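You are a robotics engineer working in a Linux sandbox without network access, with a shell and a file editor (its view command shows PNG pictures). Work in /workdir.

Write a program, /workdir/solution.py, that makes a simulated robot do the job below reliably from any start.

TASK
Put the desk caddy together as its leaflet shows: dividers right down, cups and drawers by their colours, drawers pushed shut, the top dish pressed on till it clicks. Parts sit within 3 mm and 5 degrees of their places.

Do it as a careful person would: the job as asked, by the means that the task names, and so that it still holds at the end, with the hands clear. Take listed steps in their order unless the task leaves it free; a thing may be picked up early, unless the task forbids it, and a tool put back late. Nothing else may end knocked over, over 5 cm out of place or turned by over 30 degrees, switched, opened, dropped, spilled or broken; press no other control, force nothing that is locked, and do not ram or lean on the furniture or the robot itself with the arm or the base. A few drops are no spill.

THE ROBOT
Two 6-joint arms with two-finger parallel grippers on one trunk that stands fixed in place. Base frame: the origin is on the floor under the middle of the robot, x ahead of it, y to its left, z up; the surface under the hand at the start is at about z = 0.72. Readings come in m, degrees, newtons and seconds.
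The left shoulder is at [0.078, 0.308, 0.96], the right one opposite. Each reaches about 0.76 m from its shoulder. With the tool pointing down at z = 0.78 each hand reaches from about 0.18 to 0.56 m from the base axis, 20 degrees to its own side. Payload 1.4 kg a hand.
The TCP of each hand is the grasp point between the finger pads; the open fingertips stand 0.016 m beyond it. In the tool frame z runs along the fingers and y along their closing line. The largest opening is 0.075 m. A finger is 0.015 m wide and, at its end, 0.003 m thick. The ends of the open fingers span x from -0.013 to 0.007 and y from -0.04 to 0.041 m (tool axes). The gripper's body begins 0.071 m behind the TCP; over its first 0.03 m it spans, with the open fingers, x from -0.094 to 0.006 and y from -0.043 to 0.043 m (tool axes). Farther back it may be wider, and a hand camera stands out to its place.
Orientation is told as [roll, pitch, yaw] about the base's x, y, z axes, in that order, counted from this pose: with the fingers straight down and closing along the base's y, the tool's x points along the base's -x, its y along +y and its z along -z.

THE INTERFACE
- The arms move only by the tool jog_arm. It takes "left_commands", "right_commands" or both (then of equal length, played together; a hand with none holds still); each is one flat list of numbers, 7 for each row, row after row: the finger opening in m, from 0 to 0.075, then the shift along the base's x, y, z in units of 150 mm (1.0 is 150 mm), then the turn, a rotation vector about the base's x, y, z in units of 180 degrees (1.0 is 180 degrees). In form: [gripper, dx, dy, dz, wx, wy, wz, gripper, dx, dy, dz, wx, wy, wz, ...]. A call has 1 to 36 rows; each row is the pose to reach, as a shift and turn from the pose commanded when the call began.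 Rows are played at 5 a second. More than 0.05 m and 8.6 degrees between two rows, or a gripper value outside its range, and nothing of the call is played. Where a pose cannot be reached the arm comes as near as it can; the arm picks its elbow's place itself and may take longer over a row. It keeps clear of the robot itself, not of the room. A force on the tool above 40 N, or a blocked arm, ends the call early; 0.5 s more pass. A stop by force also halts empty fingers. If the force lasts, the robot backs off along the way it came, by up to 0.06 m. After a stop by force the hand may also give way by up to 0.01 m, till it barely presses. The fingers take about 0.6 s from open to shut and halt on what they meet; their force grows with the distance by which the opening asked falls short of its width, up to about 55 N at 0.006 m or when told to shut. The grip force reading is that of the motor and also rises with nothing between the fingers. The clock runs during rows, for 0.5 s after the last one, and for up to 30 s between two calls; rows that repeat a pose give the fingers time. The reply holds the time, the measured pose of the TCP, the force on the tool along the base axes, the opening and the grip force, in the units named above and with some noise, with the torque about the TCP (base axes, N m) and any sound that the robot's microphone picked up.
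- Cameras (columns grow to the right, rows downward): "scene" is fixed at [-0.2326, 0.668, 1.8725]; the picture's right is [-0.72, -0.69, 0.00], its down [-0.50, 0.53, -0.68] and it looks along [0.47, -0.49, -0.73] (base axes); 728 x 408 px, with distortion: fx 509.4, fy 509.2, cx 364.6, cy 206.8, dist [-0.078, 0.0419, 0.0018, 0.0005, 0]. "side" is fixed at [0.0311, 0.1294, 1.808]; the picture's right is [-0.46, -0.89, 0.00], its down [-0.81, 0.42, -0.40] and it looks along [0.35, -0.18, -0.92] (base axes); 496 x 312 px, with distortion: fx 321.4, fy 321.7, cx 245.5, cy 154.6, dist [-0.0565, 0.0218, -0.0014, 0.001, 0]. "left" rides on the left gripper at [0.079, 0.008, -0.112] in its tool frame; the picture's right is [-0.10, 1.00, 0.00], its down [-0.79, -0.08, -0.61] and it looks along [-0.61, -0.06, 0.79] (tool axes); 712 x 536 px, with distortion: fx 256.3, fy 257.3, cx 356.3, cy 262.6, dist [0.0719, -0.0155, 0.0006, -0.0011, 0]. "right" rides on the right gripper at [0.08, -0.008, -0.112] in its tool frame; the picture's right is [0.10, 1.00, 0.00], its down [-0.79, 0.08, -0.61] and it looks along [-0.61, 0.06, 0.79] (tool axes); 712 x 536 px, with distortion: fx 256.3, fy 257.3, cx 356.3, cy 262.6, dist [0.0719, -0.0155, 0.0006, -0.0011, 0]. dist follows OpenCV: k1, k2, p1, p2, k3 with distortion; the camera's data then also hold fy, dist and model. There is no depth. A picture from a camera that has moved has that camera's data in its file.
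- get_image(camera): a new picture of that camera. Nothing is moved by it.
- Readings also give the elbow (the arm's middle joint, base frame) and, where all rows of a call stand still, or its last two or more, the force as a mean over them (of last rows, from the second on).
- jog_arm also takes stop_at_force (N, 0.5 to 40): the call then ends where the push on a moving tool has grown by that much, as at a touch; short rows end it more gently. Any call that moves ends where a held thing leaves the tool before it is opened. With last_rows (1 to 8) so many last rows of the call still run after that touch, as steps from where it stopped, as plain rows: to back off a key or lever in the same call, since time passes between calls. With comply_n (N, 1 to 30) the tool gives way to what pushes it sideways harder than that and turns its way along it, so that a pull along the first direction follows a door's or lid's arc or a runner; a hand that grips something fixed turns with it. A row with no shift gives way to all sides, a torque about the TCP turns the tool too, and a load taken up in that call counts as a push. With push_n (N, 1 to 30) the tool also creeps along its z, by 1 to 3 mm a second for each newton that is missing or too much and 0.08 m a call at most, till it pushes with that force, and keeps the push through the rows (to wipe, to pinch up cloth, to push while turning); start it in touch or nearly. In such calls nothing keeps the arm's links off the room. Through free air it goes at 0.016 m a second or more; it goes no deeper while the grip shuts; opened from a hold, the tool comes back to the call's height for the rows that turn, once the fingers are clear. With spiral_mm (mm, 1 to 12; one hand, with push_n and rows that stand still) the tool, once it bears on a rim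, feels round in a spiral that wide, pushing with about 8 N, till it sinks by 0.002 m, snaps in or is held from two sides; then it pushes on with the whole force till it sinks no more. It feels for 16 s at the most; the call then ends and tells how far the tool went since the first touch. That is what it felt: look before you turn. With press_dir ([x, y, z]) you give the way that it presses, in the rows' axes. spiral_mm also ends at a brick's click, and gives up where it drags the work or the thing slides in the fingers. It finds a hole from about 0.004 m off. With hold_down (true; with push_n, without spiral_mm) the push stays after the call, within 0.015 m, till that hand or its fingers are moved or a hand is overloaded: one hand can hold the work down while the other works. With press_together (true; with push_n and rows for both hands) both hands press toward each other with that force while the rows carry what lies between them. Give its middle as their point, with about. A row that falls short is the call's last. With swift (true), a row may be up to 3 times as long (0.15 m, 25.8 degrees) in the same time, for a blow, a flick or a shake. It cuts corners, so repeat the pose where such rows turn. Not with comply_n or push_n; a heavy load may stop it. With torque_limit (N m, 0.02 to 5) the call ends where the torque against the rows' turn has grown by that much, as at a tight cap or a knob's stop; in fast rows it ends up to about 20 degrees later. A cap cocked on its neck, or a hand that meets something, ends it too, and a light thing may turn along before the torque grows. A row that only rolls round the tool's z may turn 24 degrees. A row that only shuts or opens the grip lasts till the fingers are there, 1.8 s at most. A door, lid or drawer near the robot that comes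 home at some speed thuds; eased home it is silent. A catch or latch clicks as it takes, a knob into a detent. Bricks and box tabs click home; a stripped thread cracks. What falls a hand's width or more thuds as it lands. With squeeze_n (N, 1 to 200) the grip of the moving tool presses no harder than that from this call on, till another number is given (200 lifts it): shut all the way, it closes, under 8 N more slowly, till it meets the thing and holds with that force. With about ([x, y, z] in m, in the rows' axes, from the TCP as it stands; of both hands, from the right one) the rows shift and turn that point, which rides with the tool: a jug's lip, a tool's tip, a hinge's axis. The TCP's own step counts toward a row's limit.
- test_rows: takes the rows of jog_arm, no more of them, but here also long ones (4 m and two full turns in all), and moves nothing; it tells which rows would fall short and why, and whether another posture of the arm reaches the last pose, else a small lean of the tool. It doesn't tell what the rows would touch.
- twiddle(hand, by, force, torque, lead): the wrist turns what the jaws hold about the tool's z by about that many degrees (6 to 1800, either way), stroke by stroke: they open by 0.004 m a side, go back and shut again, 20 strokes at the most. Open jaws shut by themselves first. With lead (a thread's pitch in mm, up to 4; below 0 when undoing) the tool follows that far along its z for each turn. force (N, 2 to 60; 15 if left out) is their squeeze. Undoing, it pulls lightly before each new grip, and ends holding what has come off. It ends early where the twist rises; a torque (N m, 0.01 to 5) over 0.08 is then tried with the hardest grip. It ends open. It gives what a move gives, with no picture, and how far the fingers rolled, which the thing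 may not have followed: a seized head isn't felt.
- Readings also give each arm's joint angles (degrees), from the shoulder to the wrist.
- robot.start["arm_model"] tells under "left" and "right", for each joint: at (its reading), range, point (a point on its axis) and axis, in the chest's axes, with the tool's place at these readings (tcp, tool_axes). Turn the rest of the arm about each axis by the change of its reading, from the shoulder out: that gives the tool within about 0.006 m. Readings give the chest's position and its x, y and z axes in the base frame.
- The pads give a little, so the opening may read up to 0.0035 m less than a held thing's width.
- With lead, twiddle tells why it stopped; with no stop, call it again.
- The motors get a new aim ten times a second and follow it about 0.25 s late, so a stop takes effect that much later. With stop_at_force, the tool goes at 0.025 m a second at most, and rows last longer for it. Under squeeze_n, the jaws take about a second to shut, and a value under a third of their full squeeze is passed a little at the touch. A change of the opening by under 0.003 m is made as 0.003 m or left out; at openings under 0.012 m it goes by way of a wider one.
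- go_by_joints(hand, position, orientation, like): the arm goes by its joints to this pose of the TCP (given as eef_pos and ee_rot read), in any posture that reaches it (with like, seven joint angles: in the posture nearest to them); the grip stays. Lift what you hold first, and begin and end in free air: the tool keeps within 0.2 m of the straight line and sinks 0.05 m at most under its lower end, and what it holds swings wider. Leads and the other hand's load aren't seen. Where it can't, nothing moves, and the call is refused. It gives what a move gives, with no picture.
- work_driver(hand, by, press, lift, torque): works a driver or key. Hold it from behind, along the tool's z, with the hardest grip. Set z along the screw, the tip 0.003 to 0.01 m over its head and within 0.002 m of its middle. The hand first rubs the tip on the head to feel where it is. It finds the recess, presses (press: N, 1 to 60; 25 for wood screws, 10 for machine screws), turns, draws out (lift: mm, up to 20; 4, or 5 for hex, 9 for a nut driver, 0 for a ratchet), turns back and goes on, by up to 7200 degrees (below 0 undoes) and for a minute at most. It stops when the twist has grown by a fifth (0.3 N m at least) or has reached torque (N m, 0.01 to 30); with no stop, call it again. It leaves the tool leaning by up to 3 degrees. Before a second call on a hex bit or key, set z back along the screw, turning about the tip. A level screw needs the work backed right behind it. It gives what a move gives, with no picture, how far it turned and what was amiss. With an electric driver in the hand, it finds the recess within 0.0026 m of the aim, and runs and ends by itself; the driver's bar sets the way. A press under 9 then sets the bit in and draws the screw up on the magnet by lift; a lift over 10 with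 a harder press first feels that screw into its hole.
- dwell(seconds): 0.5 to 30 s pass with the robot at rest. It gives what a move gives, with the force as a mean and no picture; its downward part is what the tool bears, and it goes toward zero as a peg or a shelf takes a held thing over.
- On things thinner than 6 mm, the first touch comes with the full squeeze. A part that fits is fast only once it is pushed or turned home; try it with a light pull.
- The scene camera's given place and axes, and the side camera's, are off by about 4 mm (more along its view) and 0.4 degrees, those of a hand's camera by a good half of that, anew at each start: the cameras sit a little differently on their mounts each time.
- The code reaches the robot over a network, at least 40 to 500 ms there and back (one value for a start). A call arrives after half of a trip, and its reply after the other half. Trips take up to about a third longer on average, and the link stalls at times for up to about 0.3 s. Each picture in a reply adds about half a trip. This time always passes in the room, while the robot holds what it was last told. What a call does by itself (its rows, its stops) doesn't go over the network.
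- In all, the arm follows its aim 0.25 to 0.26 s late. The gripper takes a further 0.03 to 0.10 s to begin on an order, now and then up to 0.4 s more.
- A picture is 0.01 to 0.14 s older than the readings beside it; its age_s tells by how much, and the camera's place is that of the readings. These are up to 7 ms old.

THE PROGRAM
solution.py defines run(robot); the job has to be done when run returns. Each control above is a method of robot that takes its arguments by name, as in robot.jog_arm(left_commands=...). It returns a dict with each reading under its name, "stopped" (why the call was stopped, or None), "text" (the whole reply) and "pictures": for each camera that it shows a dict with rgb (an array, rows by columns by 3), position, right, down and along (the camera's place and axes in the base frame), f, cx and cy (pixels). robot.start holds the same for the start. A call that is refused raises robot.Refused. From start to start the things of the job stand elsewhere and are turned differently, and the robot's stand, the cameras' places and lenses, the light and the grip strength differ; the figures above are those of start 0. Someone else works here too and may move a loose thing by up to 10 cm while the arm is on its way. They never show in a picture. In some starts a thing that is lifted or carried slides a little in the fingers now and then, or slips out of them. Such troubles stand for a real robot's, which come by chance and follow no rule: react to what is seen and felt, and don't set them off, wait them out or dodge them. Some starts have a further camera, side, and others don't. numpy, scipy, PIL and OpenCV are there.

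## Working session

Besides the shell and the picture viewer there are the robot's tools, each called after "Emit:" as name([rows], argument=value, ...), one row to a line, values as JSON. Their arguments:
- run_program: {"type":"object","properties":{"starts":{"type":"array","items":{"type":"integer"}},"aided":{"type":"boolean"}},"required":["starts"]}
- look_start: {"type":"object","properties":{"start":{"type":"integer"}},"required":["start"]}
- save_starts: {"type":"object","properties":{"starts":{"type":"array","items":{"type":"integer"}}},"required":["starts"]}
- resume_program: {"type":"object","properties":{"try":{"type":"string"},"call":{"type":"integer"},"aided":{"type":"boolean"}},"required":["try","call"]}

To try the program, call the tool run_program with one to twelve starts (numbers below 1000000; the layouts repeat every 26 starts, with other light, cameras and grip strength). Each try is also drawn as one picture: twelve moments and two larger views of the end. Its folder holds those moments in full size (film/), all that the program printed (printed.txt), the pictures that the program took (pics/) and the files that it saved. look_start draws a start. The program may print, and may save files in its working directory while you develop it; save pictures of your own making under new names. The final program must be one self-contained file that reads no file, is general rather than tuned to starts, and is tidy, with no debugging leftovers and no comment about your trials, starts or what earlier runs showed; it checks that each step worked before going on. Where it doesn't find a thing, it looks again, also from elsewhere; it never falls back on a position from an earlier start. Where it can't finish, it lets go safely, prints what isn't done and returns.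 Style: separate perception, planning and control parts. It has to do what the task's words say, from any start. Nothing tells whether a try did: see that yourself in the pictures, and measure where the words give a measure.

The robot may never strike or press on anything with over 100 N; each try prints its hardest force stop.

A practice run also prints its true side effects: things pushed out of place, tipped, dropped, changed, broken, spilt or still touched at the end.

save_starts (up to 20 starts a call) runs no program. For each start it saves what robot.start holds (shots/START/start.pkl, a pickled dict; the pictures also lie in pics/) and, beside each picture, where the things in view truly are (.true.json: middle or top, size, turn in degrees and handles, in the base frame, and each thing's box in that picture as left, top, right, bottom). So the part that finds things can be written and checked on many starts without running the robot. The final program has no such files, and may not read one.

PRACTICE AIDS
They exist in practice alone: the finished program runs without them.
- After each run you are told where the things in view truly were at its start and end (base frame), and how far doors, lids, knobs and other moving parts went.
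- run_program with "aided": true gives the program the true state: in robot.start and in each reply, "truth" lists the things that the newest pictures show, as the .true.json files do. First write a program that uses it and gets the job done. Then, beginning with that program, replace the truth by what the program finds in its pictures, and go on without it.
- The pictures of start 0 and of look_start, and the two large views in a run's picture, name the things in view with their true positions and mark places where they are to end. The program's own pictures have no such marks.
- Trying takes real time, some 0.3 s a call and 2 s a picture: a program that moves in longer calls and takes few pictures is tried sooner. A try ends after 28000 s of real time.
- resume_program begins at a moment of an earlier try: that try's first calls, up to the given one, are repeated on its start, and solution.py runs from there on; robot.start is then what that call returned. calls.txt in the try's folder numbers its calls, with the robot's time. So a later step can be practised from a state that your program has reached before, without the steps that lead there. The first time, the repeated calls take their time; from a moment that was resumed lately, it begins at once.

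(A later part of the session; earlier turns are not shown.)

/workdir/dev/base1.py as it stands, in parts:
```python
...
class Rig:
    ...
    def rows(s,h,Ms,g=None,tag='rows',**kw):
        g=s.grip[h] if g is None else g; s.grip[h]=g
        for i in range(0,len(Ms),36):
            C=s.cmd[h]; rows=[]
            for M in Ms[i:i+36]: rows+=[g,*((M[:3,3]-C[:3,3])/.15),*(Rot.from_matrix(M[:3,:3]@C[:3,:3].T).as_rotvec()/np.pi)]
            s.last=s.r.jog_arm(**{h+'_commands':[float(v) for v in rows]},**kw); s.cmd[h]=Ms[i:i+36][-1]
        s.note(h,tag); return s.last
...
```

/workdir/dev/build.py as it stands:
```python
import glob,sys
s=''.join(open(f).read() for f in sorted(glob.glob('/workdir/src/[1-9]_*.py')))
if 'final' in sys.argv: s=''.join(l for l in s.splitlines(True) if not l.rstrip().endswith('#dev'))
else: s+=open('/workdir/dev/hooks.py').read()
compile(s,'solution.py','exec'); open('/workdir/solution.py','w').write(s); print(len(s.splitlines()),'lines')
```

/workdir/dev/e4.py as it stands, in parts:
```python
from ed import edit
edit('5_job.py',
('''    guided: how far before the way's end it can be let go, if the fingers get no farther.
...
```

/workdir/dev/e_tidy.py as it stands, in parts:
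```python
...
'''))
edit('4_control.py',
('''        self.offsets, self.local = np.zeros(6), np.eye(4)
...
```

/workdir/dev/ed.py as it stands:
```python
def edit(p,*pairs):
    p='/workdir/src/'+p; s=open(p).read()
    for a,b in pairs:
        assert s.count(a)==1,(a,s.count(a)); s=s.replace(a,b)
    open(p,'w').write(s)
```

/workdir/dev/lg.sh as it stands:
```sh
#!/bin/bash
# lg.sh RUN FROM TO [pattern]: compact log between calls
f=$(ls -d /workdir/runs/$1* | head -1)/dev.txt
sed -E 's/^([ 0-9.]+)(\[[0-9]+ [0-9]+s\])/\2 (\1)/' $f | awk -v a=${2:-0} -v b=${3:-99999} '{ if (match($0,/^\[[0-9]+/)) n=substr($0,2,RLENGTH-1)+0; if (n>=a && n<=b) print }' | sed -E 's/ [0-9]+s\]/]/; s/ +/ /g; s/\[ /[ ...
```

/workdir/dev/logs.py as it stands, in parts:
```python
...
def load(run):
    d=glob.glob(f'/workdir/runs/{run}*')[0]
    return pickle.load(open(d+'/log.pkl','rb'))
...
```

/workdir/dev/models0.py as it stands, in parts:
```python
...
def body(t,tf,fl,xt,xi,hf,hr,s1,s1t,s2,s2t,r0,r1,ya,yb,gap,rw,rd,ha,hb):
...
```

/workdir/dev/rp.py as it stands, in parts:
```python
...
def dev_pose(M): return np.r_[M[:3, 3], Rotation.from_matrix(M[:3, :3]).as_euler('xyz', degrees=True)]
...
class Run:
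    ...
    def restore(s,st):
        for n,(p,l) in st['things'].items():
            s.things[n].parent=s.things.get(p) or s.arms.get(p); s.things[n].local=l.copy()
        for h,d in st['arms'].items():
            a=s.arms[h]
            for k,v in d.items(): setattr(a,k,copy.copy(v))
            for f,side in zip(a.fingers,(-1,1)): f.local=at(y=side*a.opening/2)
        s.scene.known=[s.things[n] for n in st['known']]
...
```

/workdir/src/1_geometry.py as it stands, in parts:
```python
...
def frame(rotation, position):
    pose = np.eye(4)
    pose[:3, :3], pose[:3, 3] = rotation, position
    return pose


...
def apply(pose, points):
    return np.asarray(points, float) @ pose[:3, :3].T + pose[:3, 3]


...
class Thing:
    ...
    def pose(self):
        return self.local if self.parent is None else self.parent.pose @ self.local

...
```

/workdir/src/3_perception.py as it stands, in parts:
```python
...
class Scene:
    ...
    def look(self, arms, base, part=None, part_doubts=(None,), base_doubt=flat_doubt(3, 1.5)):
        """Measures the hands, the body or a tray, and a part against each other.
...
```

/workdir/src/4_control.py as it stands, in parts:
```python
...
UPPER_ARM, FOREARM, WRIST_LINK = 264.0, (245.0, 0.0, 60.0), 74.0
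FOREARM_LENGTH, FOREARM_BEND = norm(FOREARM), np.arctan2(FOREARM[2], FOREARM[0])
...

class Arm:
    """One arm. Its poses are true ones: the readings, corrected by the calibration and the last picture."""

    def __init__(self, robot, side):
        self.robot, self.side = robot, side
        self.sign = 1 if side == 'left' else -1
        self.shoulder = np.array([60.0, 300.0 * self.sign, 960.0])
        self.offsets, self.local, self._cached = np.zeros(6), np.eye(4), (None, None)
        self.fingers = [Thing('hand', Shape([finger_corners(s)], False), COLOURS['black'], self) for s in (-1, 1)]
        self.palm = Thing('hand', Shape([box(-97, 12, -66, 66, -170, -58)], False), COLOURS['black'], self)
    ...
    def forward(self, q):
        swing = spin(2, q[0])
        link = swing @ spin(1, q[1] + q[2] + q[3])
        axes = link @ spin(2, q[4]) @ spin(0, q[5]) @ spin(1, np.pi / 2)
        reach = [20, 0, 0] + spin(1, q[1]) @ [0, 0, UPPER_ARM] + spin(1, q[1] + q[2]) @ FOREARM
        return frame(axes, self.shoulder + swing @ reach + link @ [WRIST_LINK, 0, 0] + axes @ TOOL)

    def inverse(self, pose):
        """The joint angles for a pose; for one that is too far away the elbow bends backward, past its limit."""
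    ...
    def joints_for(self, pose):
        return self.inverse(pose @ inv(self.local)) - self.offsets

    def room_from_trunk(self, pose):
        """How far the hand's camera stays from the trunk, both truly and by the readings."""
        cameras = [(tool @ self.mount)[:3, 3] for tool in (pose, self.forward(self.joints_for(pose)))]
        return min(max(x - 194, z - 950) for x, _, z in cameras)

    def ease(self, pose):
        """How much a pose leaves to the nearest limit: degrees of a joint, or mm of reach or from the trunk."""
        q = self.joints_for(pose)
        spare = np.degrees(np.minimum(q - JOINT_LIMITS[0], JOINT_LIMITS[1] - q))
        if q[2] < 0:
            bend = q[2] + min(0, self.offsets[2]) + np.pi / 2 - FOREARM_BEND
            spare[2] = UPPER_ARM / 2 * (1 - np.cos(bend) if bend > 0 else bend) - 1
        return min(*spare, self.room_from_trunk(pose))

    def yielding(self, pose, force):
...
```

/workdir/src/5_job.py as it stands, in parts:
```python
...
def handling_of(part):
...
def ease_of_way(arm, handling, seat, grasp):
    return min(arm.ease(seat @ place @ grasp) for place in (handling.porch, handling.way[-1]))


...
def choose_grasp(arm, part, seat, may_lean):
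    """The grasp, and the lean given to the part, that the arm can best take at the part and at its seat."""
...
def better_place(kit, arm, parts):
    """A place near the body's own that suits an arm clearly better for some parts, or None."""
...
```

```bash
cd /workdir/dev; W=220 ./lg.sh 031_start65 0 2100; grep -A30 CRASH ../runs/031_start65/dev.txt | head -50 | cut -c1-160
```

```text
[505] look body=0.69/865 top dis=0.52/184 body [-2.2 3.9 -0.1] | [3.1 -12.9 37.9 -4.5 4.3 -0.3] true [4.4 -13 37] yaw 0 tilt 7
[508] look body=0.68/854 top dis=0.43/202 moved [0.1 -1.3 -1.8 -2.2 -0.1 -0] | [-1.4 -5.9 10.4 -6.8 4.3 0.1] true [-0.9 -3.2 10] yaw 0 tilt 8
[513] aimed [1 1.4 1.6]
[516] look body=0.69/876 top dis=0.42/200 moved [-0.1 0.9 0.3 0.9 0 0.2] body [0.7 -2.2 0.1] | [-2.6 3.1 11.9 -3.2 3.8 0.1] true [-2.2 3.8 11] yaw 0 tilt 5
[516] way [-1.5 -2.5 9.8] [-1.2 5.4 2.5 0.8 -0.2 0.1]
[519] look body=0.69/873 top dis=0.43/204 body [0.9 -0.8 -0.1] | [-3.2 1.5 11.1 -3.1 3.8 0.4] true [-2.1 1.8 11] yaw 0 tilt 5
[519] way [-1.5 -2.5 7.6] [-2 3.7 3.6 0.9 -0.2 0.4]
[522] look body=0.69/879 top dis=0.42/206 | [-1.2 2.7 10.9 -3 3.5 0.3] true [-0.2 2.9 10] yaw 0 tilt 5
[522] way [0.4 0.9 5.4] [-1.9 1.5 5.5 0.6 -0.1 0.3]
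[525] look body=0.68/869 top dis=0.50/211 moved [0.7 0.5 -0.2 1.3 -0.5 -0.8] body [-0.6 -1.1 0.1] | [3.2 6 7 0.2 1.1 -0.9] true [2.7 6 7] yaw 0 tilt 2
[525] way [0.5 0.9 3.2] [2.6 5 4 1.6 -0.2 -0.9]
[528] look body=0.69/855 top dis=0.48/208 body [0.3 -1.3 0.1] | [2.3 6.2 7.4 1.4 -0.8 -0.2] true [1.8 4.9 7] yaw 0 tilt 1
[528] way [0.3 0.5 1] [2 5.7 6.4 1.4 -0.8 -0.2]
[531] look body=0.69/877 top dis=0.47/198 | [1.1 3.9 4.3 1.3 -0.6 -0.1] true [-0.2 3.9 4] yaw 1 tilt 2
[531] way [0.3 0.5 -1] [0.8 3.4 5.3 1.3 -0.6 -0.1]
[534] look body=0.69/902 top dis=0.44/210 | [-0.3 1.6 12.5 1.3 -0.1 0.4] true [-1.1 0.8 12] yaw 1 tilt 1
[537] aimed [0.8 1.1 1.3]
[540] look body=0.69/744 top dis=0.54/213 body [-1.1 4.4 -0.2] | [0.7 -14.2 13.4 -3.8 4.2 0.1] true [1.4 -14.1 13] yaw 0 tilt 6
[540] way [-1.5 -2.5 13.3] [2.2 -11.7 -0.6 0.2 0.2 0.1]
[543] look body=0.68/740 top dis=0.55/213 body [-1.7 2.9 -0] | [0.7 -11.7 9.5 -3.9 4.3 -0.4] true [1.4 -12.1 10] yaw 0 tilt 7
[543] way [-1.5 -2.5 11.1] [2.3 -9.1 -2 0.1 0.3 -0.4]
[547] CRASH Traceback (most recent call last):
 File "solution.py", line 1629, in experiment
 job.insert(arm,part,h); job.release(arm,part,h)
 ~~~~~~~~~~^^^^^^^^^^^^
 File "solution.py", line 1375, in insert
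 if self.advance(arm, part, handling, depth, aside):
 ~~~~~~~~~~~~^^^^^^^^^^^^^^^^^^^^^^^^^^^^^^^^^^^
 File "solution.py", line 1347, in advance
 arm.glide(*[self.holding_at(part, at(*aside) @ handling.place(d)) for d in depths], pace=3.2)
 ~~~~~~~~~^^^^^^^^^^^^^^^^^^^^^^^^^^^^^^^^^^^^^^^^^^^^^^^^^^^^^^^^^^^^^^^^^^^^^^^^^^^^^^^^^^^^
 File "solution.py", line 881, in glide
 self._check_reach(pose)
 ~~~~~~~~~~~~~~~~~^^^^^^
 File "solution.py", line 853, in _check_reach
 raise Setback(f'the {self.side} arm cannot reach a pose')
<run_path>.Setback: the left arm cannot reach a pose
During handling of the above exception, another exception occurred:
Traceback (most recent call last):
 File "solution.py", line 1619, in run
 try: experiment(job,things)
 ~~~~~~~~~~^^^^^^^^^^^^
 File "solution.py", line 1633, in experiment
 print('setback',e); job.recover(part)
 ~~~~~~~~~~~^^^^^^
 File "solution.py", line 1504, in recover
 self.free_hands(part)
 ~~~~~~~~~~~~~~~^^^^^^
 File "solution.py", line 1497, in free_hands
 self.withdraw(arm, part, handling, -15)
 ~~~~~~~~~~~~~^^^^^^^^^^^^^^^^^^^^^^^^^^
 File "solution.py", line 1360, in withdraw
 arm.glide(self.holding_at(part, at(*handling.ahead * min(0, depth - handling.depth(now))) @ now), pace=4)
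 ~~~~~~~~~^^^^^^^^^^^^^^^^^^^^^^^^^^^^^^^^^^^^^^^^^^^^^^^^^^^^^^^^^^^^^^^^^^^^^^^^^^^^^^^^^^^^^^^^^^^^^^^^
 File "solution.py", line 881, in glide
 self._check_reach(pose)
 ~~~~~~~~~~~~~~~~~^^^^^^
 File "solution.py", line 853, in _check_reach
 raise Setback(f'the {self.side} arm cannot reach a pose')
<run_path>.Setback: the left arm cannot reach a pose
[547 1090s] CRASH Traceback (most recent call last):
  File "solution.py", line 1629, in experiment
    job.insert(arm,part,h); job.release(arm,part,h)
    ~~~~~~~~~~^^^^^^^^^^^^
  File "solution.py", line 1375, in insert
    if self.advance(arm, part, handling, depth, aside):
       ~~~~~~~~~~~~^^^^^^^^^^^^^^^^^^^^^^^^^^^^^^^^^^^
  File "solution.py", line 1347, in advance
    arm.glide(*[self.holding_at(part, at(*aside) @ handling.place(d)) for d in depths], pace=3.2)
    ~~~~~~~~~^^^^^^^^^^^^^^^^^^^^^^^^^^^^^^^^^^^^^^^^^^^^^^^^^^^^^^^^^^^^^^^^^^^^^^^^^^^^^^^^^^^^
  File "solution.py", line 881, in glide
    self._check_reach(pose)
    ~~~~~~~~~~~~~~~~~^^^^^^
  File "solution.py", line 853, in _check_reach
    raise Setback(f'the {self.side} arm cannot reach a pose')
<run_path>.Setback: the left arm cannot reach a pose

During handling of the above exception, another exception occurred:

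Traceback (most recent call last):
  File "solution.py", line 1619, in run
    try: experiment(job,things)
         ~~~~~~~~~~^^^^^^^^^^^^
  File "solution.py", line 1633, in experiment
    print('setback',e); job.recover(part)
                        ~~~~~~~~~~~^^^^^^
  File "solution.py", line 1504, in recover
    self.free_hands(part)
    ~~~~~~~~~~~~~~~^^^^^^
  File "solution.py", line 1497, in free_hands
    self.withdraw(arm, part, handling, -15)
```

```bash
cd /workdir/dev; cat > t54.py <<'EOF'
exec(open('/workdir/dev/rp.py').read())
import sys
R=Run('027_start65'); R.looks=pickle.load(open('/workdir/runs/031_start65/looks.pkl','rb')); mv=pickle.load(open('/workdir/runs/031_start65/moves.pkl','rb'))
a=R.arms['left']; p=R.things['top dish']
for l in R.looks:
    R.restore(l['after']); q=a.joints
    print(l['call'],'local',dev_pose(a.local),'q',np.degrees(q),'ease',round(a.ease(a.pose),1),'read',dev_pose(a.forward(q+a.offsets))[:3],'body',dev_pose(R.kit.body.pose)[[0,1,5]],'true',l['truth']['body'][0]['centre'],l['truth']['top dish'][0]['centre'],'R',dev_pose(R.arms['right'].local)[:3])
print(np.degrees(a.offsets))
for m in mv: print(m['call'],np.degrees(m['rows'][-1]-m['q']),np.degrees(m['q']),m['f'])
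EOF
OMP_NUM_THREADS=1 python3 t54.py
```

```text
505 local [ 5.68 -3.42 -1.59 -0.04  0.6   0.34] q [-30.3   63.29 -59.7   65.51  13.46 -22.27] ease 4.5 read [531.13  54.33 875.11] body [535.11 -35.62 -91.08] true [0.539, -0.039, 0.77] [0.529, 0.047, 0.862] R [-0.85 -0.41  2.57]
508 local [ 5.66 -3.86 -1.75 -0.34  0.48  0.36] q [-29.36  64.86 -56.84  61.12  13.1  -21.79] ease 6.5 read [539.36  58.98 849.16] body [534.71 -35.71 -91.1 ] true [0.539, -0.039, 0.77] [0.539, 0.052, 0.835] R [-1.6  -0.54  2.59]
516 local [ 2.43 -2.46 -1.65 -0.23  0.34  0.11] q [-29.64  60.1  -47.37  53.84  13.87 -21.31] ease 15.4 read [540.84  58.15 849.59] body [532.46 -36.4  -91.  ] true [0.54, -0.039, 0.77] [0.547, 0.053, 0.836] R [-1.15  0.63  1.24]
519 local [ 1.05 -0.94 -1.29 -0.32  0.28 -0.03] q [-29.93  59.38 -45.76  53.14  13.8  -21.65] ease 17.2 read [537.35  56.45 848.41] body [531.65 -37.31 -91.13] true [0.54, -0.039, 0.77] [0.545, 0.053, 0.836] R [-0.62  1.2   0.2 ]
522 local [ 1.06 -0.48 -1.98 -0.37  0.24 -0.01] q [-29.98  60.2  -47.13  53.56  13.45 -21.69] ease 15.7 read [538.81  53.85 847.55] body [531.8  -37.56 -91.19] true [0.54, -0.039, 0.77] [0.546, 0.051, 0.835] R [-0.5   0.97  0.05]
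525 local [-0.98 -0.38 -0.39 -0.2   0.29 -0.02] q [-30.12  56.06 -38.25  46.34  12.87 -21.66] ease 27.0 read [537.05  51.44 844.57] body [530.71 -36.93 -91.06] true [0.54, -0.039, 0.77] [0.549, 0.048, 0.832] R [0.94 2.51 0.2 ]
528 local [-2.41 -0.17 -0.15 -0.18  0.14 -0.06] q [-29.79  53.34 -32.91  42.59  11.8  -22.44] ease 35.0 read [533.88  52.59 844.14] body [529.46 -37.18 -90.98] true [0.54, -0.039, 0.77] [0.548, 0.049, 0.832] R [ 0.75  3.02 -0.31]
531 local [-3.18  0.48 -0.76 -0.15  0.1  -0.15] q [-29.91  53.7  -32.92  43.03  11.86 -22.72] ease 35.0 read [531.26  52.79 840.6 ] body [529.27 -37.65 -91.01] true [0.54, -0.039, 0.77] [0.547, 0.051, 0.829] R [ 1.21  3.25 -0.39]
534 local [-1.79  0.14  0.16 -0.22  0.23 -0.17] q [-29.84  53.57 -34.9   45.67  11.87 -22.79] ease 31.9 read [530.24  54.06 849.83] body [529.63 -37.72 -91.  ] true [0.54, -0.039, 0.77] [0.544, 0.052, 0.837] R [ 0.48  2.71 -0.38]
540 local [ 5.07 -1.94 -1.58 -0.14  0.4   0.22] q [-30.25  65.02 -57.78  63.79  12.82 -22.55] ease 5.8 read [528.13  54.19 851.04] body [534.03 -36.74 -91.2 ] true [0.54, -0.039, 0.77] [0.529, 0.05, 0.838] R [-1.39 -0.79  1.1 ]
543 local [ 9.39 -4.5  -1.67 -0.04  0.59  0.59] q [-29.26  71.5  -70.02  69.5   12.23 -21.57] ease -0.2 read [537.9   58.19 848.21] body [537.   -35.07 -91.22] true [0.54, -0.039, 0.77] [0.531, 0.05, 0.835] R [-2.24 -2.49  2.86]
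[ 0.83  0.59  0.19  4.84 -0.72 -3.59]
503 [ 0.15  0.76 -0.43  0.2  -0.39  0.17] [-30.34  63.43 -59.98  65.65  13.54 -22.34] [-2.2, 0.7, -0.5]
506 [ 0.24 -1.23  0.8  -0.83 -0.23  0.47] [-29.39  64.91 -56.93  61.15  13.17 -21.83] [1.9, -0.8, -0.8]
509 [ 0.24 -1.76  1.38 -1.14  0.54  0.24] [-29.8   60.96 -48.16  54.57  13.76 -21.37] [2.7, -1.9, 0.1]
510 [ 0.32 -1.01  0.49 -0.57  0.5   0.16] [-29.69  60.21 -47.27  54.    13.81 -21.29] [2.3, -2.2, -0.7]
511 [ 0.35 -0.83  0.3  -0.48  0.45  0.08] [-29.71  60.03 -47.08  53.91  13.86 -21.3 ] [4.6, -2.8, 0.1]
512 [ 0.25 -0.99  0.87 -0.96  0.41  0.01] [-29.62  60.19 -47.82  54.39  13.9  -21.29] [-2.2, 1.2, 0.1]
513 [ 0.27 -0.83  0.49 -0.45  0.46 -0.09] [-29.64  60.02 -47.27  53.88  13.85 -21.29] [1.3, -1.0, 0.2]
514 [ 0.23 -1.    1.32 -1.    0.44 -0.25] [-29.6   60.2  -47.6   53.93  13.87 -21.24] [1.9, -0.7, -0.8]
517 [-0.06 -0.37  0.44  0.05 -0.04 -0.12] [-29.99  59.56 -46.04  53.27  13.9  -21.72] [-3.7, 2.9, 0.3]
520 [-0.36  0.92  0.16 -0.06 -0.39 -0.14] [-29.95  60.2  -47.18  53.58  13.42 -21.64] [-1.9, 0.3, -0.2]
523 [ 0.3  -0.73  1.61 -1.29 -1.02  0.21] [-30.17  55.98 -38.13  46.27  12.96 -21.71] [1.8, -0.6, 2.0]
526 [ 0.21 -0.22  0.81 -0.14 -0.06 -0.39] [-29.79  53.4  -33.1   42.68  11.79 -22.37] [2.4, -1.7, 1.8]
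529 [ 0.08  0.86  0.83  0.38  0.33 -0.17] [-29.95  53.8  -33.12  43.12  11.91 -22.77] [1.0, 0.4, 3.0]
532 [-0.   -0.94 -0.19 -0.16  0.2  -0.11] [-29.87  53.6  -34.88  45.66  11.96 -22.81] [-1.6, 1.3, -2.1]
535 [-0.32  0.92 -0.87  0.6   0.31 -0.26] [-30.19  64.82 -57.87  63.88  12.93 -22.56] [1.4, 0.1, 0.0]
536 [-0.31  1.01 -1.08  0.55  0.42 -0.45] [-30.2   64.73 -57.66  63.93  12.82 -22.5 ] [-1.7, 0.7, -0.5]
537 [-0.19  0.81 -0.95  0.45  0.33 -0.32] [-30.31  64.93 -57.8   64.02  12.91 -22.63] [1.2, -0.2, -1.1]
538 [-0.24  0.61 -0.04 -0.39  0.4  -0.39] [-30.26  64.97 -57.65  63.69  12.84 -22.56] [-2.2, 1.4, -0.3]
541 [ 0.11  3.82 -6.93  3.55 -0.33  0.18] [-29.27  71.85 -70.65  69.85  12.32 -21.63] [-2.7, 1.5, 0.3]
544 [-0.12  0.16 -0.02  0.03  0.16 -0.21] [ 17.75   0.58  31.18  29.11  33.87 -43.84] [0.6, -0.8, -0.5]
545 [-0.33 -0.68 -0.5   0.3   0.59 -0.53] [ 16.38  -1.23  30.38  32.72  34.27 -45.1 ] [0.7, 0.4, -1.1]
546 [-0.17 -0.64 -0.31  0.23  0.3  -0.19] [ 16.37  -1.22  30.34  32.75  34.27 -45.11] [1.1, 0.5, 0.1]
547 [ 0.39 -0.42  1.74 -1.05 -0.26  0.36] [-29.64  71.92 -71.76  70.55  12.49 -21.93] [1.3, 0.3, 0.0]
```

```bash
cd /workdir/dev; cat > t55.py <<'EOF'
exec(open('/workdir/dev/rp.py').read())
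import sys
R=Run('027_start65')
for d in sorted(glob.glob('/workdir/runs/02[67]_*')):
    looks=pickle.load(open(d+'/looks.pkl','rb')); a=R.arms['left']; p=R.things['top dish']; rows=[]
    for l in looks:
        if l['after']['things']['top dish'][0]=='left':
            R.restore(l['after']); q=a.joints
            raw=a.forward(q); mid=np.array(l['truth']['top dish'][0]['centre'])*1e3
            tcp=mid+(a.pose[:3,3]-apply(p.pose,p.shape.middle))
            rows.append((np.degrees(q[2]),a.ease(a.pose),tcp-raw[:3,3],tcp-a.forward(q+a.offsets)[:3,3],np.degrees(np.arccos(-a.pose[2,2]))))
    if rows:
        r=rows[1]; print(d[-11:],'offs',np.degrees(a.offsets),'elbow %.0f ease %.0f'%r[:2],'true-raw',r[2].round(),'true-model',r[3].round(),'tilt %.0f'%r[4], 'body',l['truth']['body'][0]['centre'][:2])
EOF
OMP_NUM_THREADS=1 python3 t55.py
```

```text
026_start50 offs [ 2.36  1.68 -1.34  4.07 -1.11  1.68] elbow -41 ease 22 true-raw [ -1.  13. -11.] true-model [  2. -12.  -0.] tilt 20 body [0.52, -0.049]
026_start51 offs [-2.22  0.68 -0.6  -2.99 -0.96 -0.18] elbow -36 ease 30 true-raw [-2. -4. -1.] true-model [-2. 24.  0.] tilt 26 body [0.524, -0.039]
026_start52 offs [-0.11  0.25 -0.27 -0.11  0.31 -1.05] elbow -34 ease 33 true-raw [-3. -1. -0.] true-model [-4.  0.  0.] tilt 31 body [0.534, -0.067]
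026_start54 offs [ 1.6   0.59 -0.61  0.24  0.86  1.07] elbow -46 ease 16 true-raw [-0.  1. -4.] true-model [ -9. -15.  -2.] tilt 20 body [0.515, -0.051]
026_start55 offs [-0.57  0.85 -0.49  2.21  1.95  1.18] elbow -47 ease 15 true-raw [-1.  3. -5.] true-model [ 7. -2.  0.] tilt 16 body [0.53, -0.03]
026_start56 offs [-0.85  1.47 -1.56  4.66  0.63 -0.12] elbow -40 ease 22 true-raw [-4.  7. -7.] true-model [12.  4.  1.] tilt 21 body [0.541, -0.026]
026_start57 offs [ 0.36  0.66 -0.51  1.23  0.24  3.26] elbow -33 ease 34 true-raw [-0.  4. -6.] true-model [ 1. -4. -2.] tilt 25 body [0.528, -0.046]
026_start58 offs [ 4.11  0.76 -0.23  3.11 -1.52  1.88] elbow -34 ease 33 true-raw [  2.  13. -11.] true-model [ -8. -25.  -0.] tilt 30 body [0.515, -0.108]
026_start59 offs [-1.31  0.35 -0.33 -0.85  1.55 -0.76] elbow -37 ease 27 true-raw [ 1. -2. -1.] true-model [-0.  7. -0.] tilt 16 body [0.517, 0.006]
026_start60 offs [-0.13  0.35 -0.16  1.55  0.74  1.34] elbow -32 ease 36 true-raw [ 0.  3. -5.] true-model [ 5. -2. -1.] tilt 26 body [0.536, -0.038]
026_start61 offs [-1.01  0.21 -0.14 -0.75  3.21  0.32] elbow -34 ease 34 true-raw [-0. -4. -1.] true-model [-3. -3. -1.] tilt 25 body [0.525, -0.044]
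027_start62 offs [ 0.51  1.72 -1.32 -5.    1.   -5.84] elbow -32 ease 34 true-raw [ 0. -6. -3.] true-model [-24.   3.   2.] tilt 25 body [0.515, -0.028]
027_start63 offs [-0.67  0.49 -0.67 -1.99  0.85  2.16] elbow -40 ease 24 true-raw [-2. -3.  0.] true-model [-9.  4. -1.] tilt 25 body [0.524, -0.053]
027_start64 offs [ 2.38  1.24 -1.36 -0.05 -2.78 -1.97] elbow -34 ease 31 true-raw [ 1.  3. -6.] true-model [-9. -5. -1.] tilt 25 body [0.515, -0.049]
027_start65 offs [ 0.83  0.59  0.19  4.84 -0.72 -3.59] elbow -53 ease 10 true-raw [-14.   8. -10.] true-model [ 3. -6.  0.] tilt 20 body [0.54, -0.04]
027_start66 offs [-1.11  0.61 -0.5  -2.29 -1.77  3.74] elbow -34 ease 33 true-raw [-1. -2. -2.] true-model [-3. 14. -0.] tilt 25 body [0.53, -0.027]
027_start67 offs [-0.23  0.11  0.28 -0.88  1.93 -0.5 ] elbow -37 ease 29 true-raw [-0. -0. -2.] true-model [-4. -2. -1.] tilt 24 body [0.51, -0.05]
027_start68 offs [-0.19  0.51 -0.41  0.73  0.91  0.53] elbow -39 ease 25 true-raw [ 1.  2. -3.] true-model [ 3.  0. -0.] tilt 20 body [0.528, -0.029]
027_start69 offs [ 1.33  0.44  0.02  2.08 -0.22 -1.68] elbow -35 ease 32 true-raw [ 2.  6. -5.] true-model [ 5. -8.  0.] tilt 20 body [0.525, -0.032]
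027_start70 offs [-0.72  0.05 -0.04  0.46  1.27 -1.93] elbow -41 ease 23 true-raw [-0. -1. -2.] true-model [ 3.  2. -2.] tilt 20 body [0.527, -0.03]
027_start71 offs [ 1.66  0.97 -0.98 -0.65 -1.56 -1.06] elbow -33 ease 34 true-raw [-3.  1. -4.] true-model [-13.  -5.  -1.] tilt 26 body [0.521, -0.039]
027_start72 offs [-1.35  0.53 -0.85 -1.83  0.37  1.5 ] elbow -37 ease 28 true-raw [-2. -7.  0.] true-model [-6.  8. -1.] tilt 26 body [0.524, -0.04]
027_start73 offs [-1.58  0.59 -0.31  1.7   2.53  1.98] elbow -47 ease 16 true-raw [-2.  2. -4.] true-model [ 8.  4. -0.] tilt 21 body [0.534, -0.048]
```

```bash
cd /workdir/dev; cat > t56.py <<'EOF'
exec(open('/workdir/dev/rp.py').read())
import sys
R=Run('027_start65'); D=[]
for d in sorted(glob.glob('/workdir/runs/02[5679]_*')+glob.glob('/workdir/runs/03[01]_*')):
    looks=pickle.load(open(d+'/looks.pkl','rb'))
    for l in looks:
        for n,(par,loc) in l['after']['things'].items():
            if par in('left','right') and 'cross' not in n and n in l['truth'] and l['support'].get(n,0)>0.4:
                R.restore(l['after']); a=R.arms[par]; p=R.things[n]; q=a.joints
                raw=a.forward(q); mid=np.array(l['truth'][n][0]['centre'])*1e3
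                true=a.pose.copy(); true[:3,3]=mid+(a.pose[:3,3]-apply(p.pose,p.shape.middle))
                model=a.forward(q+a.offsets)
                D.append(dict(run=os.path.basename(d),side=par,name=n,q=q,raw=raw,true=true,model=model,off=a.offsets,call=l['call'],qt=a.inverse(true)))
pickle.dump(D,open('held.pkl','wb')); print(len(D))
EOF
OMP_NUM_THREADS=1 python3 t56.py; cat > t57.py <<'EOF'
exec(open('/workdir/dev/rp.py').read())
D=pickle.load(open('held.pkl','rb'))
for run in ['027_start65','030_start65','026_start56','026_start50','027_start62','026_start51']:
    print(run)
    for side in('left','right'):
        E=sorted([d for d in D if d['run']==run and d['side']==side],key=lambda d:d['q'][2])
        for d in E[::max(1,len(E)//5)]:
            print(' ',side[0],d['name'][:6],'q',np.degrees(d['q']).round(),'true q-q',np.degrees(d['qt']-d['q']).round(1),'true-raw',(d['true']-d['raw'])[:3,3].round(),'rot',np.degrees(Rotation.from_matrix(d['true'][:3,:3]@d['raw'][:3,:3].T).as_rotvec()).round(1))
EOF
OMP_NUM_THREADS=1 python3 t57.py
```

```text
1488
027_start65
  l top di q [-30.  62. -53.  59.  13. -22.] true q-q [  0.4   5.9 -10.3  10.6  -0.6  -3.9] true-raw [-14.   8. -10.] rot [1.1 5.5 3.8]
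  l yellow q [-36.  40.   8.  18.  13. -28.] true q-q [ 2.2  3.  -4.8  7.6 -1.4 -2.6] true-raw [-0. 15. -8.] rot [1.2 5.6 4.2]
  l green  q [-39.  32.  16.  12.  18. -29.] true q-q [ 2.3  2.6 -3.5  6.3 -1.4 -2.6] true-raw [  0.  15. -11.] rot [0.9 5.1 3.9]
  l red dr q [-42.  38.  22.   9.  15. -36.] true q-q [ 2.8  1.9 -3.1  6.5 -1.7 -1.8] true-raw [ 1. 18. -6.] rot [1.6 5.1 3.9]
  l red dr q [-45.  34.  27.   8.  15. -39.] true q-q [ 3.1  2.2 -3.2  6.5 -1.5 -1.7] true-raw [ 2. 19. -7.] rot [2.1 5.  4.2]
  r tall l q [ 21.  67. -60.  72.  26. -65.] true q-q [ 0.7  3.2 -5.4  4.2 -2.9 -2.4] true-raw [-2. -3. -6.] rot [-3.4 -0.3  2.4]
  r tall l q [ 22.  67. -59.  70.  26. -65.] true q-q [ 0.8  4.5 -8.2  5.7 -2.9 -2.3] true-raw [-1. -2. -6.] rot [-3.4 -0.3  2.3]
  r tall l q [ 22.  60. -56.  74.  26. -65.] true q-q [ 1.   4.5 -7.8  5.3 -2.9 -2.2] true-raw [-0. -0. -7.] rot [-3.4 -0.2  2.4]
  r blue c q [ 26.  53. -50.  58. -10.  24.] true q-q [ 0.6  3.4 -5.3  3.8 -2.3 -2.3] true-raw [ 0. -3. -6.] rot [-3.8  0.7  1.4]
  r blue c q [ 26.  53. -43.  52. -10.  25.] true q-q [ 0.6  3.2 -5.   3.8 -2.3 -2.2] true-raw [ 0. -3. -6.] rot [-3.8  0.8  1.5]
  r pink c q [ 28.  48. -39.  67.  -4.  29.] true q-q [ 0.7  2.4 -3.6  2.9 -2.8 -2.1] true-raw [ 0. -4. -4.] rot [-3.7  0.2  2.1]
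  r low lo q [ 25.  53. -39.  67.  19. -62.] true q-q [ 0.7  2.5 -3.5  2.9 -2.7 -2.4] true-raw [ 1. -2. -6.] rot [-3.2 -0.2  2.6]
  r low lo q [ 26.  57. -36.  60.  18. -62.] true q-q [ 0.8  2.1 -3.2  2.9 -2.9 -2.3] true-raw [ 1. -3. -4.] rot [-3.3 -0.5  2.5]
  r pink c q [ 28.  49. -28.  56.  -3.  29.] true q-q [ 1.   2.1 -3.   2.7 -2.9 -1.9] true-raw [-1. -2. -4.] rot [-3.8  0.1  2.2]
030_start65
  l top di q [-30.  63. -59.  65.  13. -22.] true q-q [ 0.2  4.7 -7.5  9.1 -0.8 -4. ] true-raw [-18.   6. -12.] rot [1.  5.7 3.7]
  l top di q [-30.  61. -47.  53.  13. -22.] true q-q [ 0.7  5.4 -9.2  9.9 -0.5 -3.7] true-raw [-11.   9. -10.] rot [1.1 5.5 3.9]
  l top di q [-31.  53. -40.  49.  15. -20.] true q-q [ 1.5  4.8 -7.9  8.8 -1.  -2.9] true-raw [ -5.  13. -11.] rot [0.7 5.3 3.6]
  l top di q [-31.  56. -37.  43.  15. -19.] true q-q [ 1.4  5.7 -9.5  9.4 -1.2 -2.8] true-raw [ -3.  11. -13.] rot [0.6 5.4 3.4]
  l top di q [-30.  54. -32.  38.  12. -19.] true q-q [ 1.4  5.3 -8.9  9.3 -0.9 -3. ] true-raw [ -2.  11. -12.] rot [0.6 5.5 3.6]
  l top di q [-31.  49. -22.  32.  14. -20.] true q-q [ 1.5  4.9 -7.7  8.5 -1.  -3.2] true-raw [ -0.  10. -13.] rot [0.4 5.5 3.7]
026_start56
  l top di q [-30.  55. -43.  58.  13. -29.] true q-q [ 0.4  5.8 -9.7  8.4  0.2  0.9] true-raw [-3.  7. -8.] rot [ 2.7  3.9 -0.3]
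  l yellow q [-39.  34.  21.   7.  19. -38.] true q-q [ 1.4  2.7 -4.4  6.  -0.5  1.6] true-raw [ 3. 11. -7.] rot [ 3.2  3.7 -0.1]
  l red dr q [-40.  38.  25.  -3.  21. -38.] true q-q [ 1.5  2.4 -4.   5.9 -0.5  1.7] true-raw [ 4. 11. -8.] rot [ 3.3  3.5 -0.1]
  l green  q [-44.  23.  29.  12.  21. -42.] true q-q [ 1.7  2.6 -3.5  5.  -0.6  2. ] true-raw [ 4. 12. -7.] rot [ 3.5  3.3 -0.3]
  l yellow q [-46.  27.  32.   6.  21. -45.] true q-q [ 1.9  2.5 -3.8  5.5 -0.4  2.2] true-raw [ 5. 13. -6.] rot [ 3.8  3.3 -0.1]
  l red dr q [-47.  30.  36.  -0.  21. -46.] true q-q [ 2.4  2.3 -3.4  4.9 -0.4  2.5] true-raw [ 8. 15. -7.] rot [3.7 2.9 0.1]
  r tall l q [ 22.  60. -56.  69.  28. -67.] true q-q [-0.7  4.6 -7.4  9.1  1.4  0.1] true-raw [-16.  -9. -10.] rot [-1.   6.4 -0.5]
  r tall l q [ 22.  64. -53.  61.  29. -67.] true q-q [-0.5  3.2 -4.8  7.6  1.3  0.3] true-raw [-17.  -8. -10.] rot [-1.1  6.2 -0.4]
  r tall l q [ 22.  63. -51.  60.  28. -67.] true q-q [-0.7  3.7 -5.7  8.1  1.3  0.2] true-raw [-16.  -9. -10.] rot [-1.   6.2 -0.5]
  r blue c q [ 29.  54. -45.  48. -15.  22.] true q-q [ -0.9   7.3 -12.5  11.4   1.7   0.1] true-raw [ -6.  -8. -15.] rot [-1.6  6.2 -0.2]
  r low lo q [ 28.  56. -37.  58.  14. -63.] true q-q [-1.4  4.7 -7.7  9.   1.5 -0.2] true-raw [ -8. -13.  -7.] rot [-1.4  5.9 -0.9]
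026_start50
  l top di q [-33.  54. -42.  58.  15. -29.] true q-q [ 1.5  5.9 -9.2  8.2 -1.   0.5] true-raw [ -0.  13. -12.] rot [2.1 4.7 0.7]
  l green  q [-41.  31.  15.  22.  14. -37.] true q-q [ 1.8  3.3 -4.1  6.  -1.4  0.9] true-raw [  1.  13. -10.] rot [2.7 4.8 0.5]
  l red dr q [-41.  38.  20.   7.  17. -38.] true q-q [ 1.7  3.2 -4.5  6.5 -1.   0.8] true-raw [  2.  13. -11.] rot [3.  4.6 0.6]
  l red dr q [-43.  35.  25.   5.  18. -40.] true q-q [ 2.   3.  -4.   6.1 -1.2  1.1] true-raw [  2.  14. -11.] rot [3.1 4.5 0.6]
  l red dr q [-45.  34.  28.   4.  18. -41.] true q-q [ 2.   2.9 -4.   6.1 -1.1  1.2] true-raw [  2.  14. -10.] rot [3.3 4.4 0.5]
  r tall l q [ 19.  57. -49.  72.  30. -65.] true q-q [ 0.3 -2.3  4.6 -3.2 -0.2 -3.1] true-raw [ 0.  2. -1.] rot [ 0.1 -2.5  2.9]
  r blue c q [ 26.  50. -39.  53. -14.  26.] true q-q [ 0.3 -2.3  4.7 -4.2  0.5 -2.8] true-raw [-1.  2. -0.] rot [-0.1 -1.4  3. ]
  r pink c q [ 27.  47. -37.  69.  -7.  30.] true q-q [ 0.7 -2.   4.2 -4.  -0.2 -2.5] true-raw [-1.  3. -3.] rot [ 0.1 -1.7  3. ]
  r low lo q [ 26.  54. -30.  60.  16. -60.] true q-q [ 0.5 -1.5  3.3 -3.2 -0.5 -2.8] true-raw [ 1.  2. -2.] rot [ 0.2 -2.2  3.1]
  r blue c q [ 26.  53. -24.  35. -14.  25.] true q-q [ 0.3 -2.1  4.5 -4.4  0.5 -2.9] true-raw [-3.  2. -0.] rot [-0.1 -1.5  3.1]
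027_start62
  l top di q [-31.  53. -39.  60.  14. -19.] true q-q [-0.5 -5.2 10.8 -9.8  1.6 -6.9] true-raw [ 0. -6. -3.] rot [-3.6 -4.8  6.3]
  l red dr q [-38.  40.  15.  26.  10. -27.] true q-q [-0.9 -3.   6.9 -8.8  1.2 -7. ] true-raw [-3. -6. -3.] rot [-3.9 -4.7  6.1]
  l red dr q [-39.  38.  18.  25.   9. -28.] true q-q [-0.9 -2.9  6.6 -8.6  1.2 -7.1] true-raw [-3. -6. -3.] rot [-4.  -4.6  6.1]
  l red dr q [-41.  38.  20.  21.  12. -30.] true q-q [-0.8 -2.5  5.9 -8.1  1.2 -6.9] true-raw [-2. -6. -2.] rot [-4.3 -4.4  6. ]
  l yellow q [-41.  31.  26.  13.  17. -28.] true q-q [-1.  -2.3  4.8 -6.1  1.4 -7.6] true-raw [-3. -6.  1.] rot [-4.9 -3.6  6.3]
  r tall l q [ 22.  58. -51.  73.  30. -66.] true q-q [ 0.1 -5.6 10.7 -8.9 -0.7  1.2] true-raw [ 2.  0. -0.] rot [ 0.8 -3.1 -1. ]
  r low lo q [ 28.  54. -40.  72.  16. -62.] true q-q [ 0.5 -4.8  8.8 -7.7 -0.5  1.5] true-raw [-1.  3. -0.] rot [ 1.2 -3.1 -1. ]
  r blue c q [ 29.  51. -38.  54. -12.  25.] true q-q [ 0.8 -4.1  7.3 -5.9 -0.8  1.3] true-raw [-4.  5.  4.] rot [ 1.3 -2.7 -0.7]
  r low lo q [ 29.  54. -31.  62.  16. -62.] true q-q [ 0.5 -4.1  7.3 -7.  -0.6  1.5] true-raw [-1.  3.  1.] rot [ 1.2 -3.1 -1. ]
  r blue c q [ 28.  53. -23.  36. -12.  24.] true q-q [ 0.7 -3.5  6.3 -5.7 -0.7  1.2] true-raw [-4.  4.  4.] rot [ 1.4 -2.9 -0.7]
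026_start51
  l top di q [-32.  55. -42.  59.  16. -25.] true q-q [ 0.1 -4.7  9.2 -7.9 -1.7  1.9] true-raw [-2. -2. -1.] rot [-2.3 -1.9 -2.2]
  l red dr q [-39.  42.  13.  20.  14. -37.] true q-q [ 0.3 -2.   4.1 -5.1 -2.1  2.2] true-raw [-3. -1.  1.] rot [-2.7 -1.  -2.3]
  l green  q [-40.  31.  18.  19.  19. -33.] true q-q [ 0.2 -2.3  4.1 -4.9 -2.3  2. ] true-raw [-3. -2.  1.] rot [-2.7 -1.1 -2.4]
  l yellow q [-41.  34.  22.  12.  19. -34.] true q-q [ 0.4 -2.2  3.8 -4.5 -2.4  1.8] true-raw [-3. -1.  3.] rot [-2.7 -0.8 -2.1]
  l yellow q [-43.  31.  27.  12.  20. -36.] true q-q [-0.  -1.9  3.5 -4.5 -1.6  1.8] true-raw [-3. -2.  2.] rot [-2.2 -1.1 -2.2]
  l yellow q [-46.  26.  33.  12.  21. -40.] true q-q [-0.  -2.   3.6 -4.8 -1.2  1.9] true-raw [-3. -1.  1.] rot [-2.1 -1.4 -2.1]
  r blue c q [ 28.  54. -53.  67.  -7.  27.] true q-q [ -0.4   7.8 -13.3  12.   -1.6   1.4] true-raw [ -9. -13. -12.] rot [-3.9  5.1 -2.2]
  r tall l q [ 27.  53. -36.  60.  18. -62.] true q-q [-0.6  4.5 -7.3  7.9 -1.6  1.3] true-raw [ -5. -14.  -8.] rot [-3.7  4.3 -2.1]
  r tall l q [ 28.  53. -35.  58.  18. -62.] true q-q [-0.6  4.5 -7.3  7.9 -1.6  1.3] true-raw [ -5. -13.  -7.] rot [-3.7  4.3 -2.1]
  r blue c q [ 28.  55. -31.  44.  -8.  26.] true q-q [-0.5  5.7 -9.8 10.4 -1.7  1.3] true-raw [ -4. -12.  -9.] rot [-3.9  4.8 -2.2]
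  r low lo q [ 30.  44. -13.  46.  17. -60.] true q-q [-1.   4.3 -6.9  7.6 -1.6  0.9] true-raw [  2. -13.  -5.] rot [-3.8  3.9 -2.2]
```

```bash
cd /workdir/dev; cp -r ../src ../src_bak027; cat > e5.py <<'EOF'
from ed import edit
edit('4_control.py',
('''class Arm:
''','''def spare_reach(elbow):
    """How much farther an arm with this elbow angle can stretch."""
    bend = elbow + np.pi / 2 - FOREARM_BEND
    return UPPER_ARM / 2 * (1 - np.cos(bend) if bend > 0 else bend) - 1


class Arm:
'''),
('''            bend = q[2] + min(0, self.offsets[2]) + np.pi / 2 - FOREARM_BEND
            spare[2] = UPPER_ARM / 2 * (1 - np.cos(bend) if bend > 0 else bend) - 1
        return min(*spare, self.room_from_trunk(pose))
''','''            spare[2] = spare_reach(q[2] + min(0, self.offsets[2]))
        return min(*spare, self.room_from_trunk(pose))

    def ease_for_fine_work(self, pose):
        """Like ease, allowing for a wrist that is farther out than read: the readings err by a turn about the TCP."""
        told = self.forward(self.joints_for(pose))
        return min(self.ease(pose), spare_reach(self.inverse(frame(pose[:3, :3], told[:3, 3]))[2]))
'''))
edit('5_job.py',
('''    return min(arm.ease(seat @ place @ grasp) for place in (handling.porch, handling.way[-1]))''',
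'''    return min(arm.ease_for_fine_work(seat @ place @ grasp) for place in (handling.porch, handling.way[-1]))'''))
EOF
python3 e5.py; python3 build.py; cat > t58.py <<'EOF'
exec(open('/workdir/dev/rp.py').read())
import sys
R=Run('027_start65'); k=R.kit; fine=Arm.ease_for_fine_work
def plan(look,side):
    R.restore(look['after']); a=R.arms[side]; a.local=np.eye(4); out=''
    parts=[p for p in k.parts if handling_of(p).side==side]
    for n in range(2):
        g=better_place(k,a,parts)
        if g is None: break
        k.body.local=g
    out+=f"{dev_pose(k.body.pose)[[0,1,5]].round().astype(int)} "
    for p in parts:
        seat=k.body.pose@k.seats[p.name]; gr,lean=choose_grasp(a,p,seat,True); h=handling_of(p)
        out+=f" {np.degrees(np.arccos(-gr[2,2])):.0f}/{min(a.ease(seat@pl@gr) for pl in(h.porch,h.way[-1])):.0f}/{min(fine(a,seat@pl@gr) for pl in(h.porch,h.way[-1])):.0f}"
    return out
for d in sorted(glob.glob('/workdir/runs/02[67]_*')):
    looks=pickle.load(open(d+'/looks.pkl','rb')); l0=[l for l in looks if l['kind']=='sight'][-1]
    l1=next((l for l in looks if l['after']['things']['pink cup'][0]=='body'),None)
    for side,l in(('right',l0),('left',l1)):
        if l is None: continue
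        Arm.ease_for_fine_work=Arm.ease; o=plan(l,side); Arm.ease_for_fine_work=fine; n=plan(l,side)
        if o!=n: print(d[-7:],side[0],'%.1f'%np.degrees(R.arms[side].offsets[1:4].sum()),o,'=>',n)
EOF
OMP_NUM_THREADS=1 python3 t58.py
```

```text
1613 lines
start50 l 4.4 [519 -36 -90]  26/14/14 26/14/14 22/18/18 25/22/4 => [519 -36 -90]  26/14/14 26/14/14 22/18/18 30/40/22
start51 r 5.4 [489 -60 -91]  18/40/40 18/26/9 18/40/28 18/46/46 19/14/-10 14/40/40 => [490 -60 -91]  18/39/39 25/32/21 18/39/28 18/45/45 30/47/29 14/40/40
start52 r 1.3 [524 -73 -91]  18/29/29 25/13/8 18/30/24 18/37/37 30/32/26 14/32/32 => [519 -73 -91]  18/30/30 32/26/24 18/31/28 18/38/38 30/36/30 14/33/33
start55 r 1.9 [509 -31 -90]  18/30/30 32/24/16 18/22/14 18/36/36 30/26/18 14/30/30 => [501 -34 -90]  18/32/32 32/30/24 18/29/22 18/38/38 30/33/26 14/32/32
start55 l 2.6 [524 -31 -90]  30/15/15 26/19/19 30/15/15 25/21/10 => [524 -31 -90]  30/15/15 26/19/19 30/15/15 30/39/29
start56 r 5.7 [514 -42 -90]  18/33/18 32/24/2 18/23/-1 18/40/27 30/27/3 14/34/23 => [490 -48 -90]  18/38/38 32/36/24 18/38/22 18/44/44 30/46/25 14/39/39
start56 l 4.6 [523 -33 -88]  30/17/17 30/17/17 30/17/17 25/22/5 => [523 -33 -88]  30/17/17 30/17/17 30/17/17 30/39/24
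start57 r 2.3 [510 -41 -90]  18/31/31 25/15/4 18/26/18 18/37/37 30/30/21 14/32/32 => [503 -43 -90]  18/33/33 32/30/24 18/31/24 18/39/39 30/36/27 14/33/33
start58 l 3.6 [534 -78 -91]  30/15/15 30/14/14 30/14/14 35/24/4 => [534 -78 -91]  30/15/15 30/14/14 30/14/14 40/41/22
start59 r 1.6 [490   0 -90]  18/32/32 25/18/13 18/20/12 18/36/36 30/26/18 14/29/29 => [484  -6 -90]  18/33/33 25/26/21 18/27/20 18/37/37 30/33/26 14/31/31
start60 r 1.9 [514 -40 -91]  18/30/30 25/12/6 18/22/13 18/36/36 30/26/17 14/30/30 => [506 -44 -90]  18/31/31 25/20/14 18/31/22 18/38/38 30/34/26 14/32/32
start61 r -0.3 [518 -47 -92]  18/28/28 32/23/22 18/22/22 18/34/34 30/26/26 14/29/29 => [517 -50 -92]  18/28/28 32/25/24 18/24/24 18/35/35 30/28/28 14/29/29
start65 r 1.7 [513 -40 -90]  18/30/30 25/12/5 18/23/16 18/36/36 30/27/20 14/31/31 => [506 -41 -90]  18/31/31 25/19/12 18/29/22 18/38/38 30/33/26 14/32/32
start65 l 5.6 [523 -36 -89]  22/22/22 22/22/22 26/17/17 25/20/-3 => [523 -36 -89]  22/22/22 22/22/22 26/17/17 30/37/15
start66 r 1.6 [501 -37 -90]  18/32/32 25/21/15 18/30/23 18/38/38 30/34/27 14/32/32 => [501 -38 -90]  18/32/32 25/21/15 18/31/24 18/38/38 30/35/27 14/33/33
start68 r 1.3 [510 -31 -90]  18/30/30 32/24/22 18/21/15 18/36/36 30/26/20 14/30/30 => [503 -32 -90]  18/31/31 25/19/16 18/27/21 18/37/37 30/31/26 14/31/31
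start69 r -0.1 [508 -28 -90]  18/28/28 32/25/24 18/21/21 18/34/34 30/25/25 14/28/28 => [507 -28 -90]  18/28/28 32/25/24 18/21/21 18/34/34 30/26/26 14/29/29
start70 r 2.7 [513 -36 -91]  18/31/29 32/24/14 18/22/11 18/37/37 30/26/15 14/31/31 => [501 -40 -90]  18/33/33 32/31/24 18/32/22 18/39/39 30/36/26 14/34/34
start73 r 5.5 [497 -53 -90]  18/37/36 18/19/-5 18/37/21 18/44/44 24/23/1 14/38/38 => [469 -53 -91]  18/42/42 18/30/20 18/41/41 18/47/47 24/38/23 14/42/42
start73 l 2.0 [519 -46 -90]  30/14/14 30/14/14 30/14/14 25/17/9 => [519 -46 -90]  30/14/14 30/14/14 30/14/14 30/35/27
```

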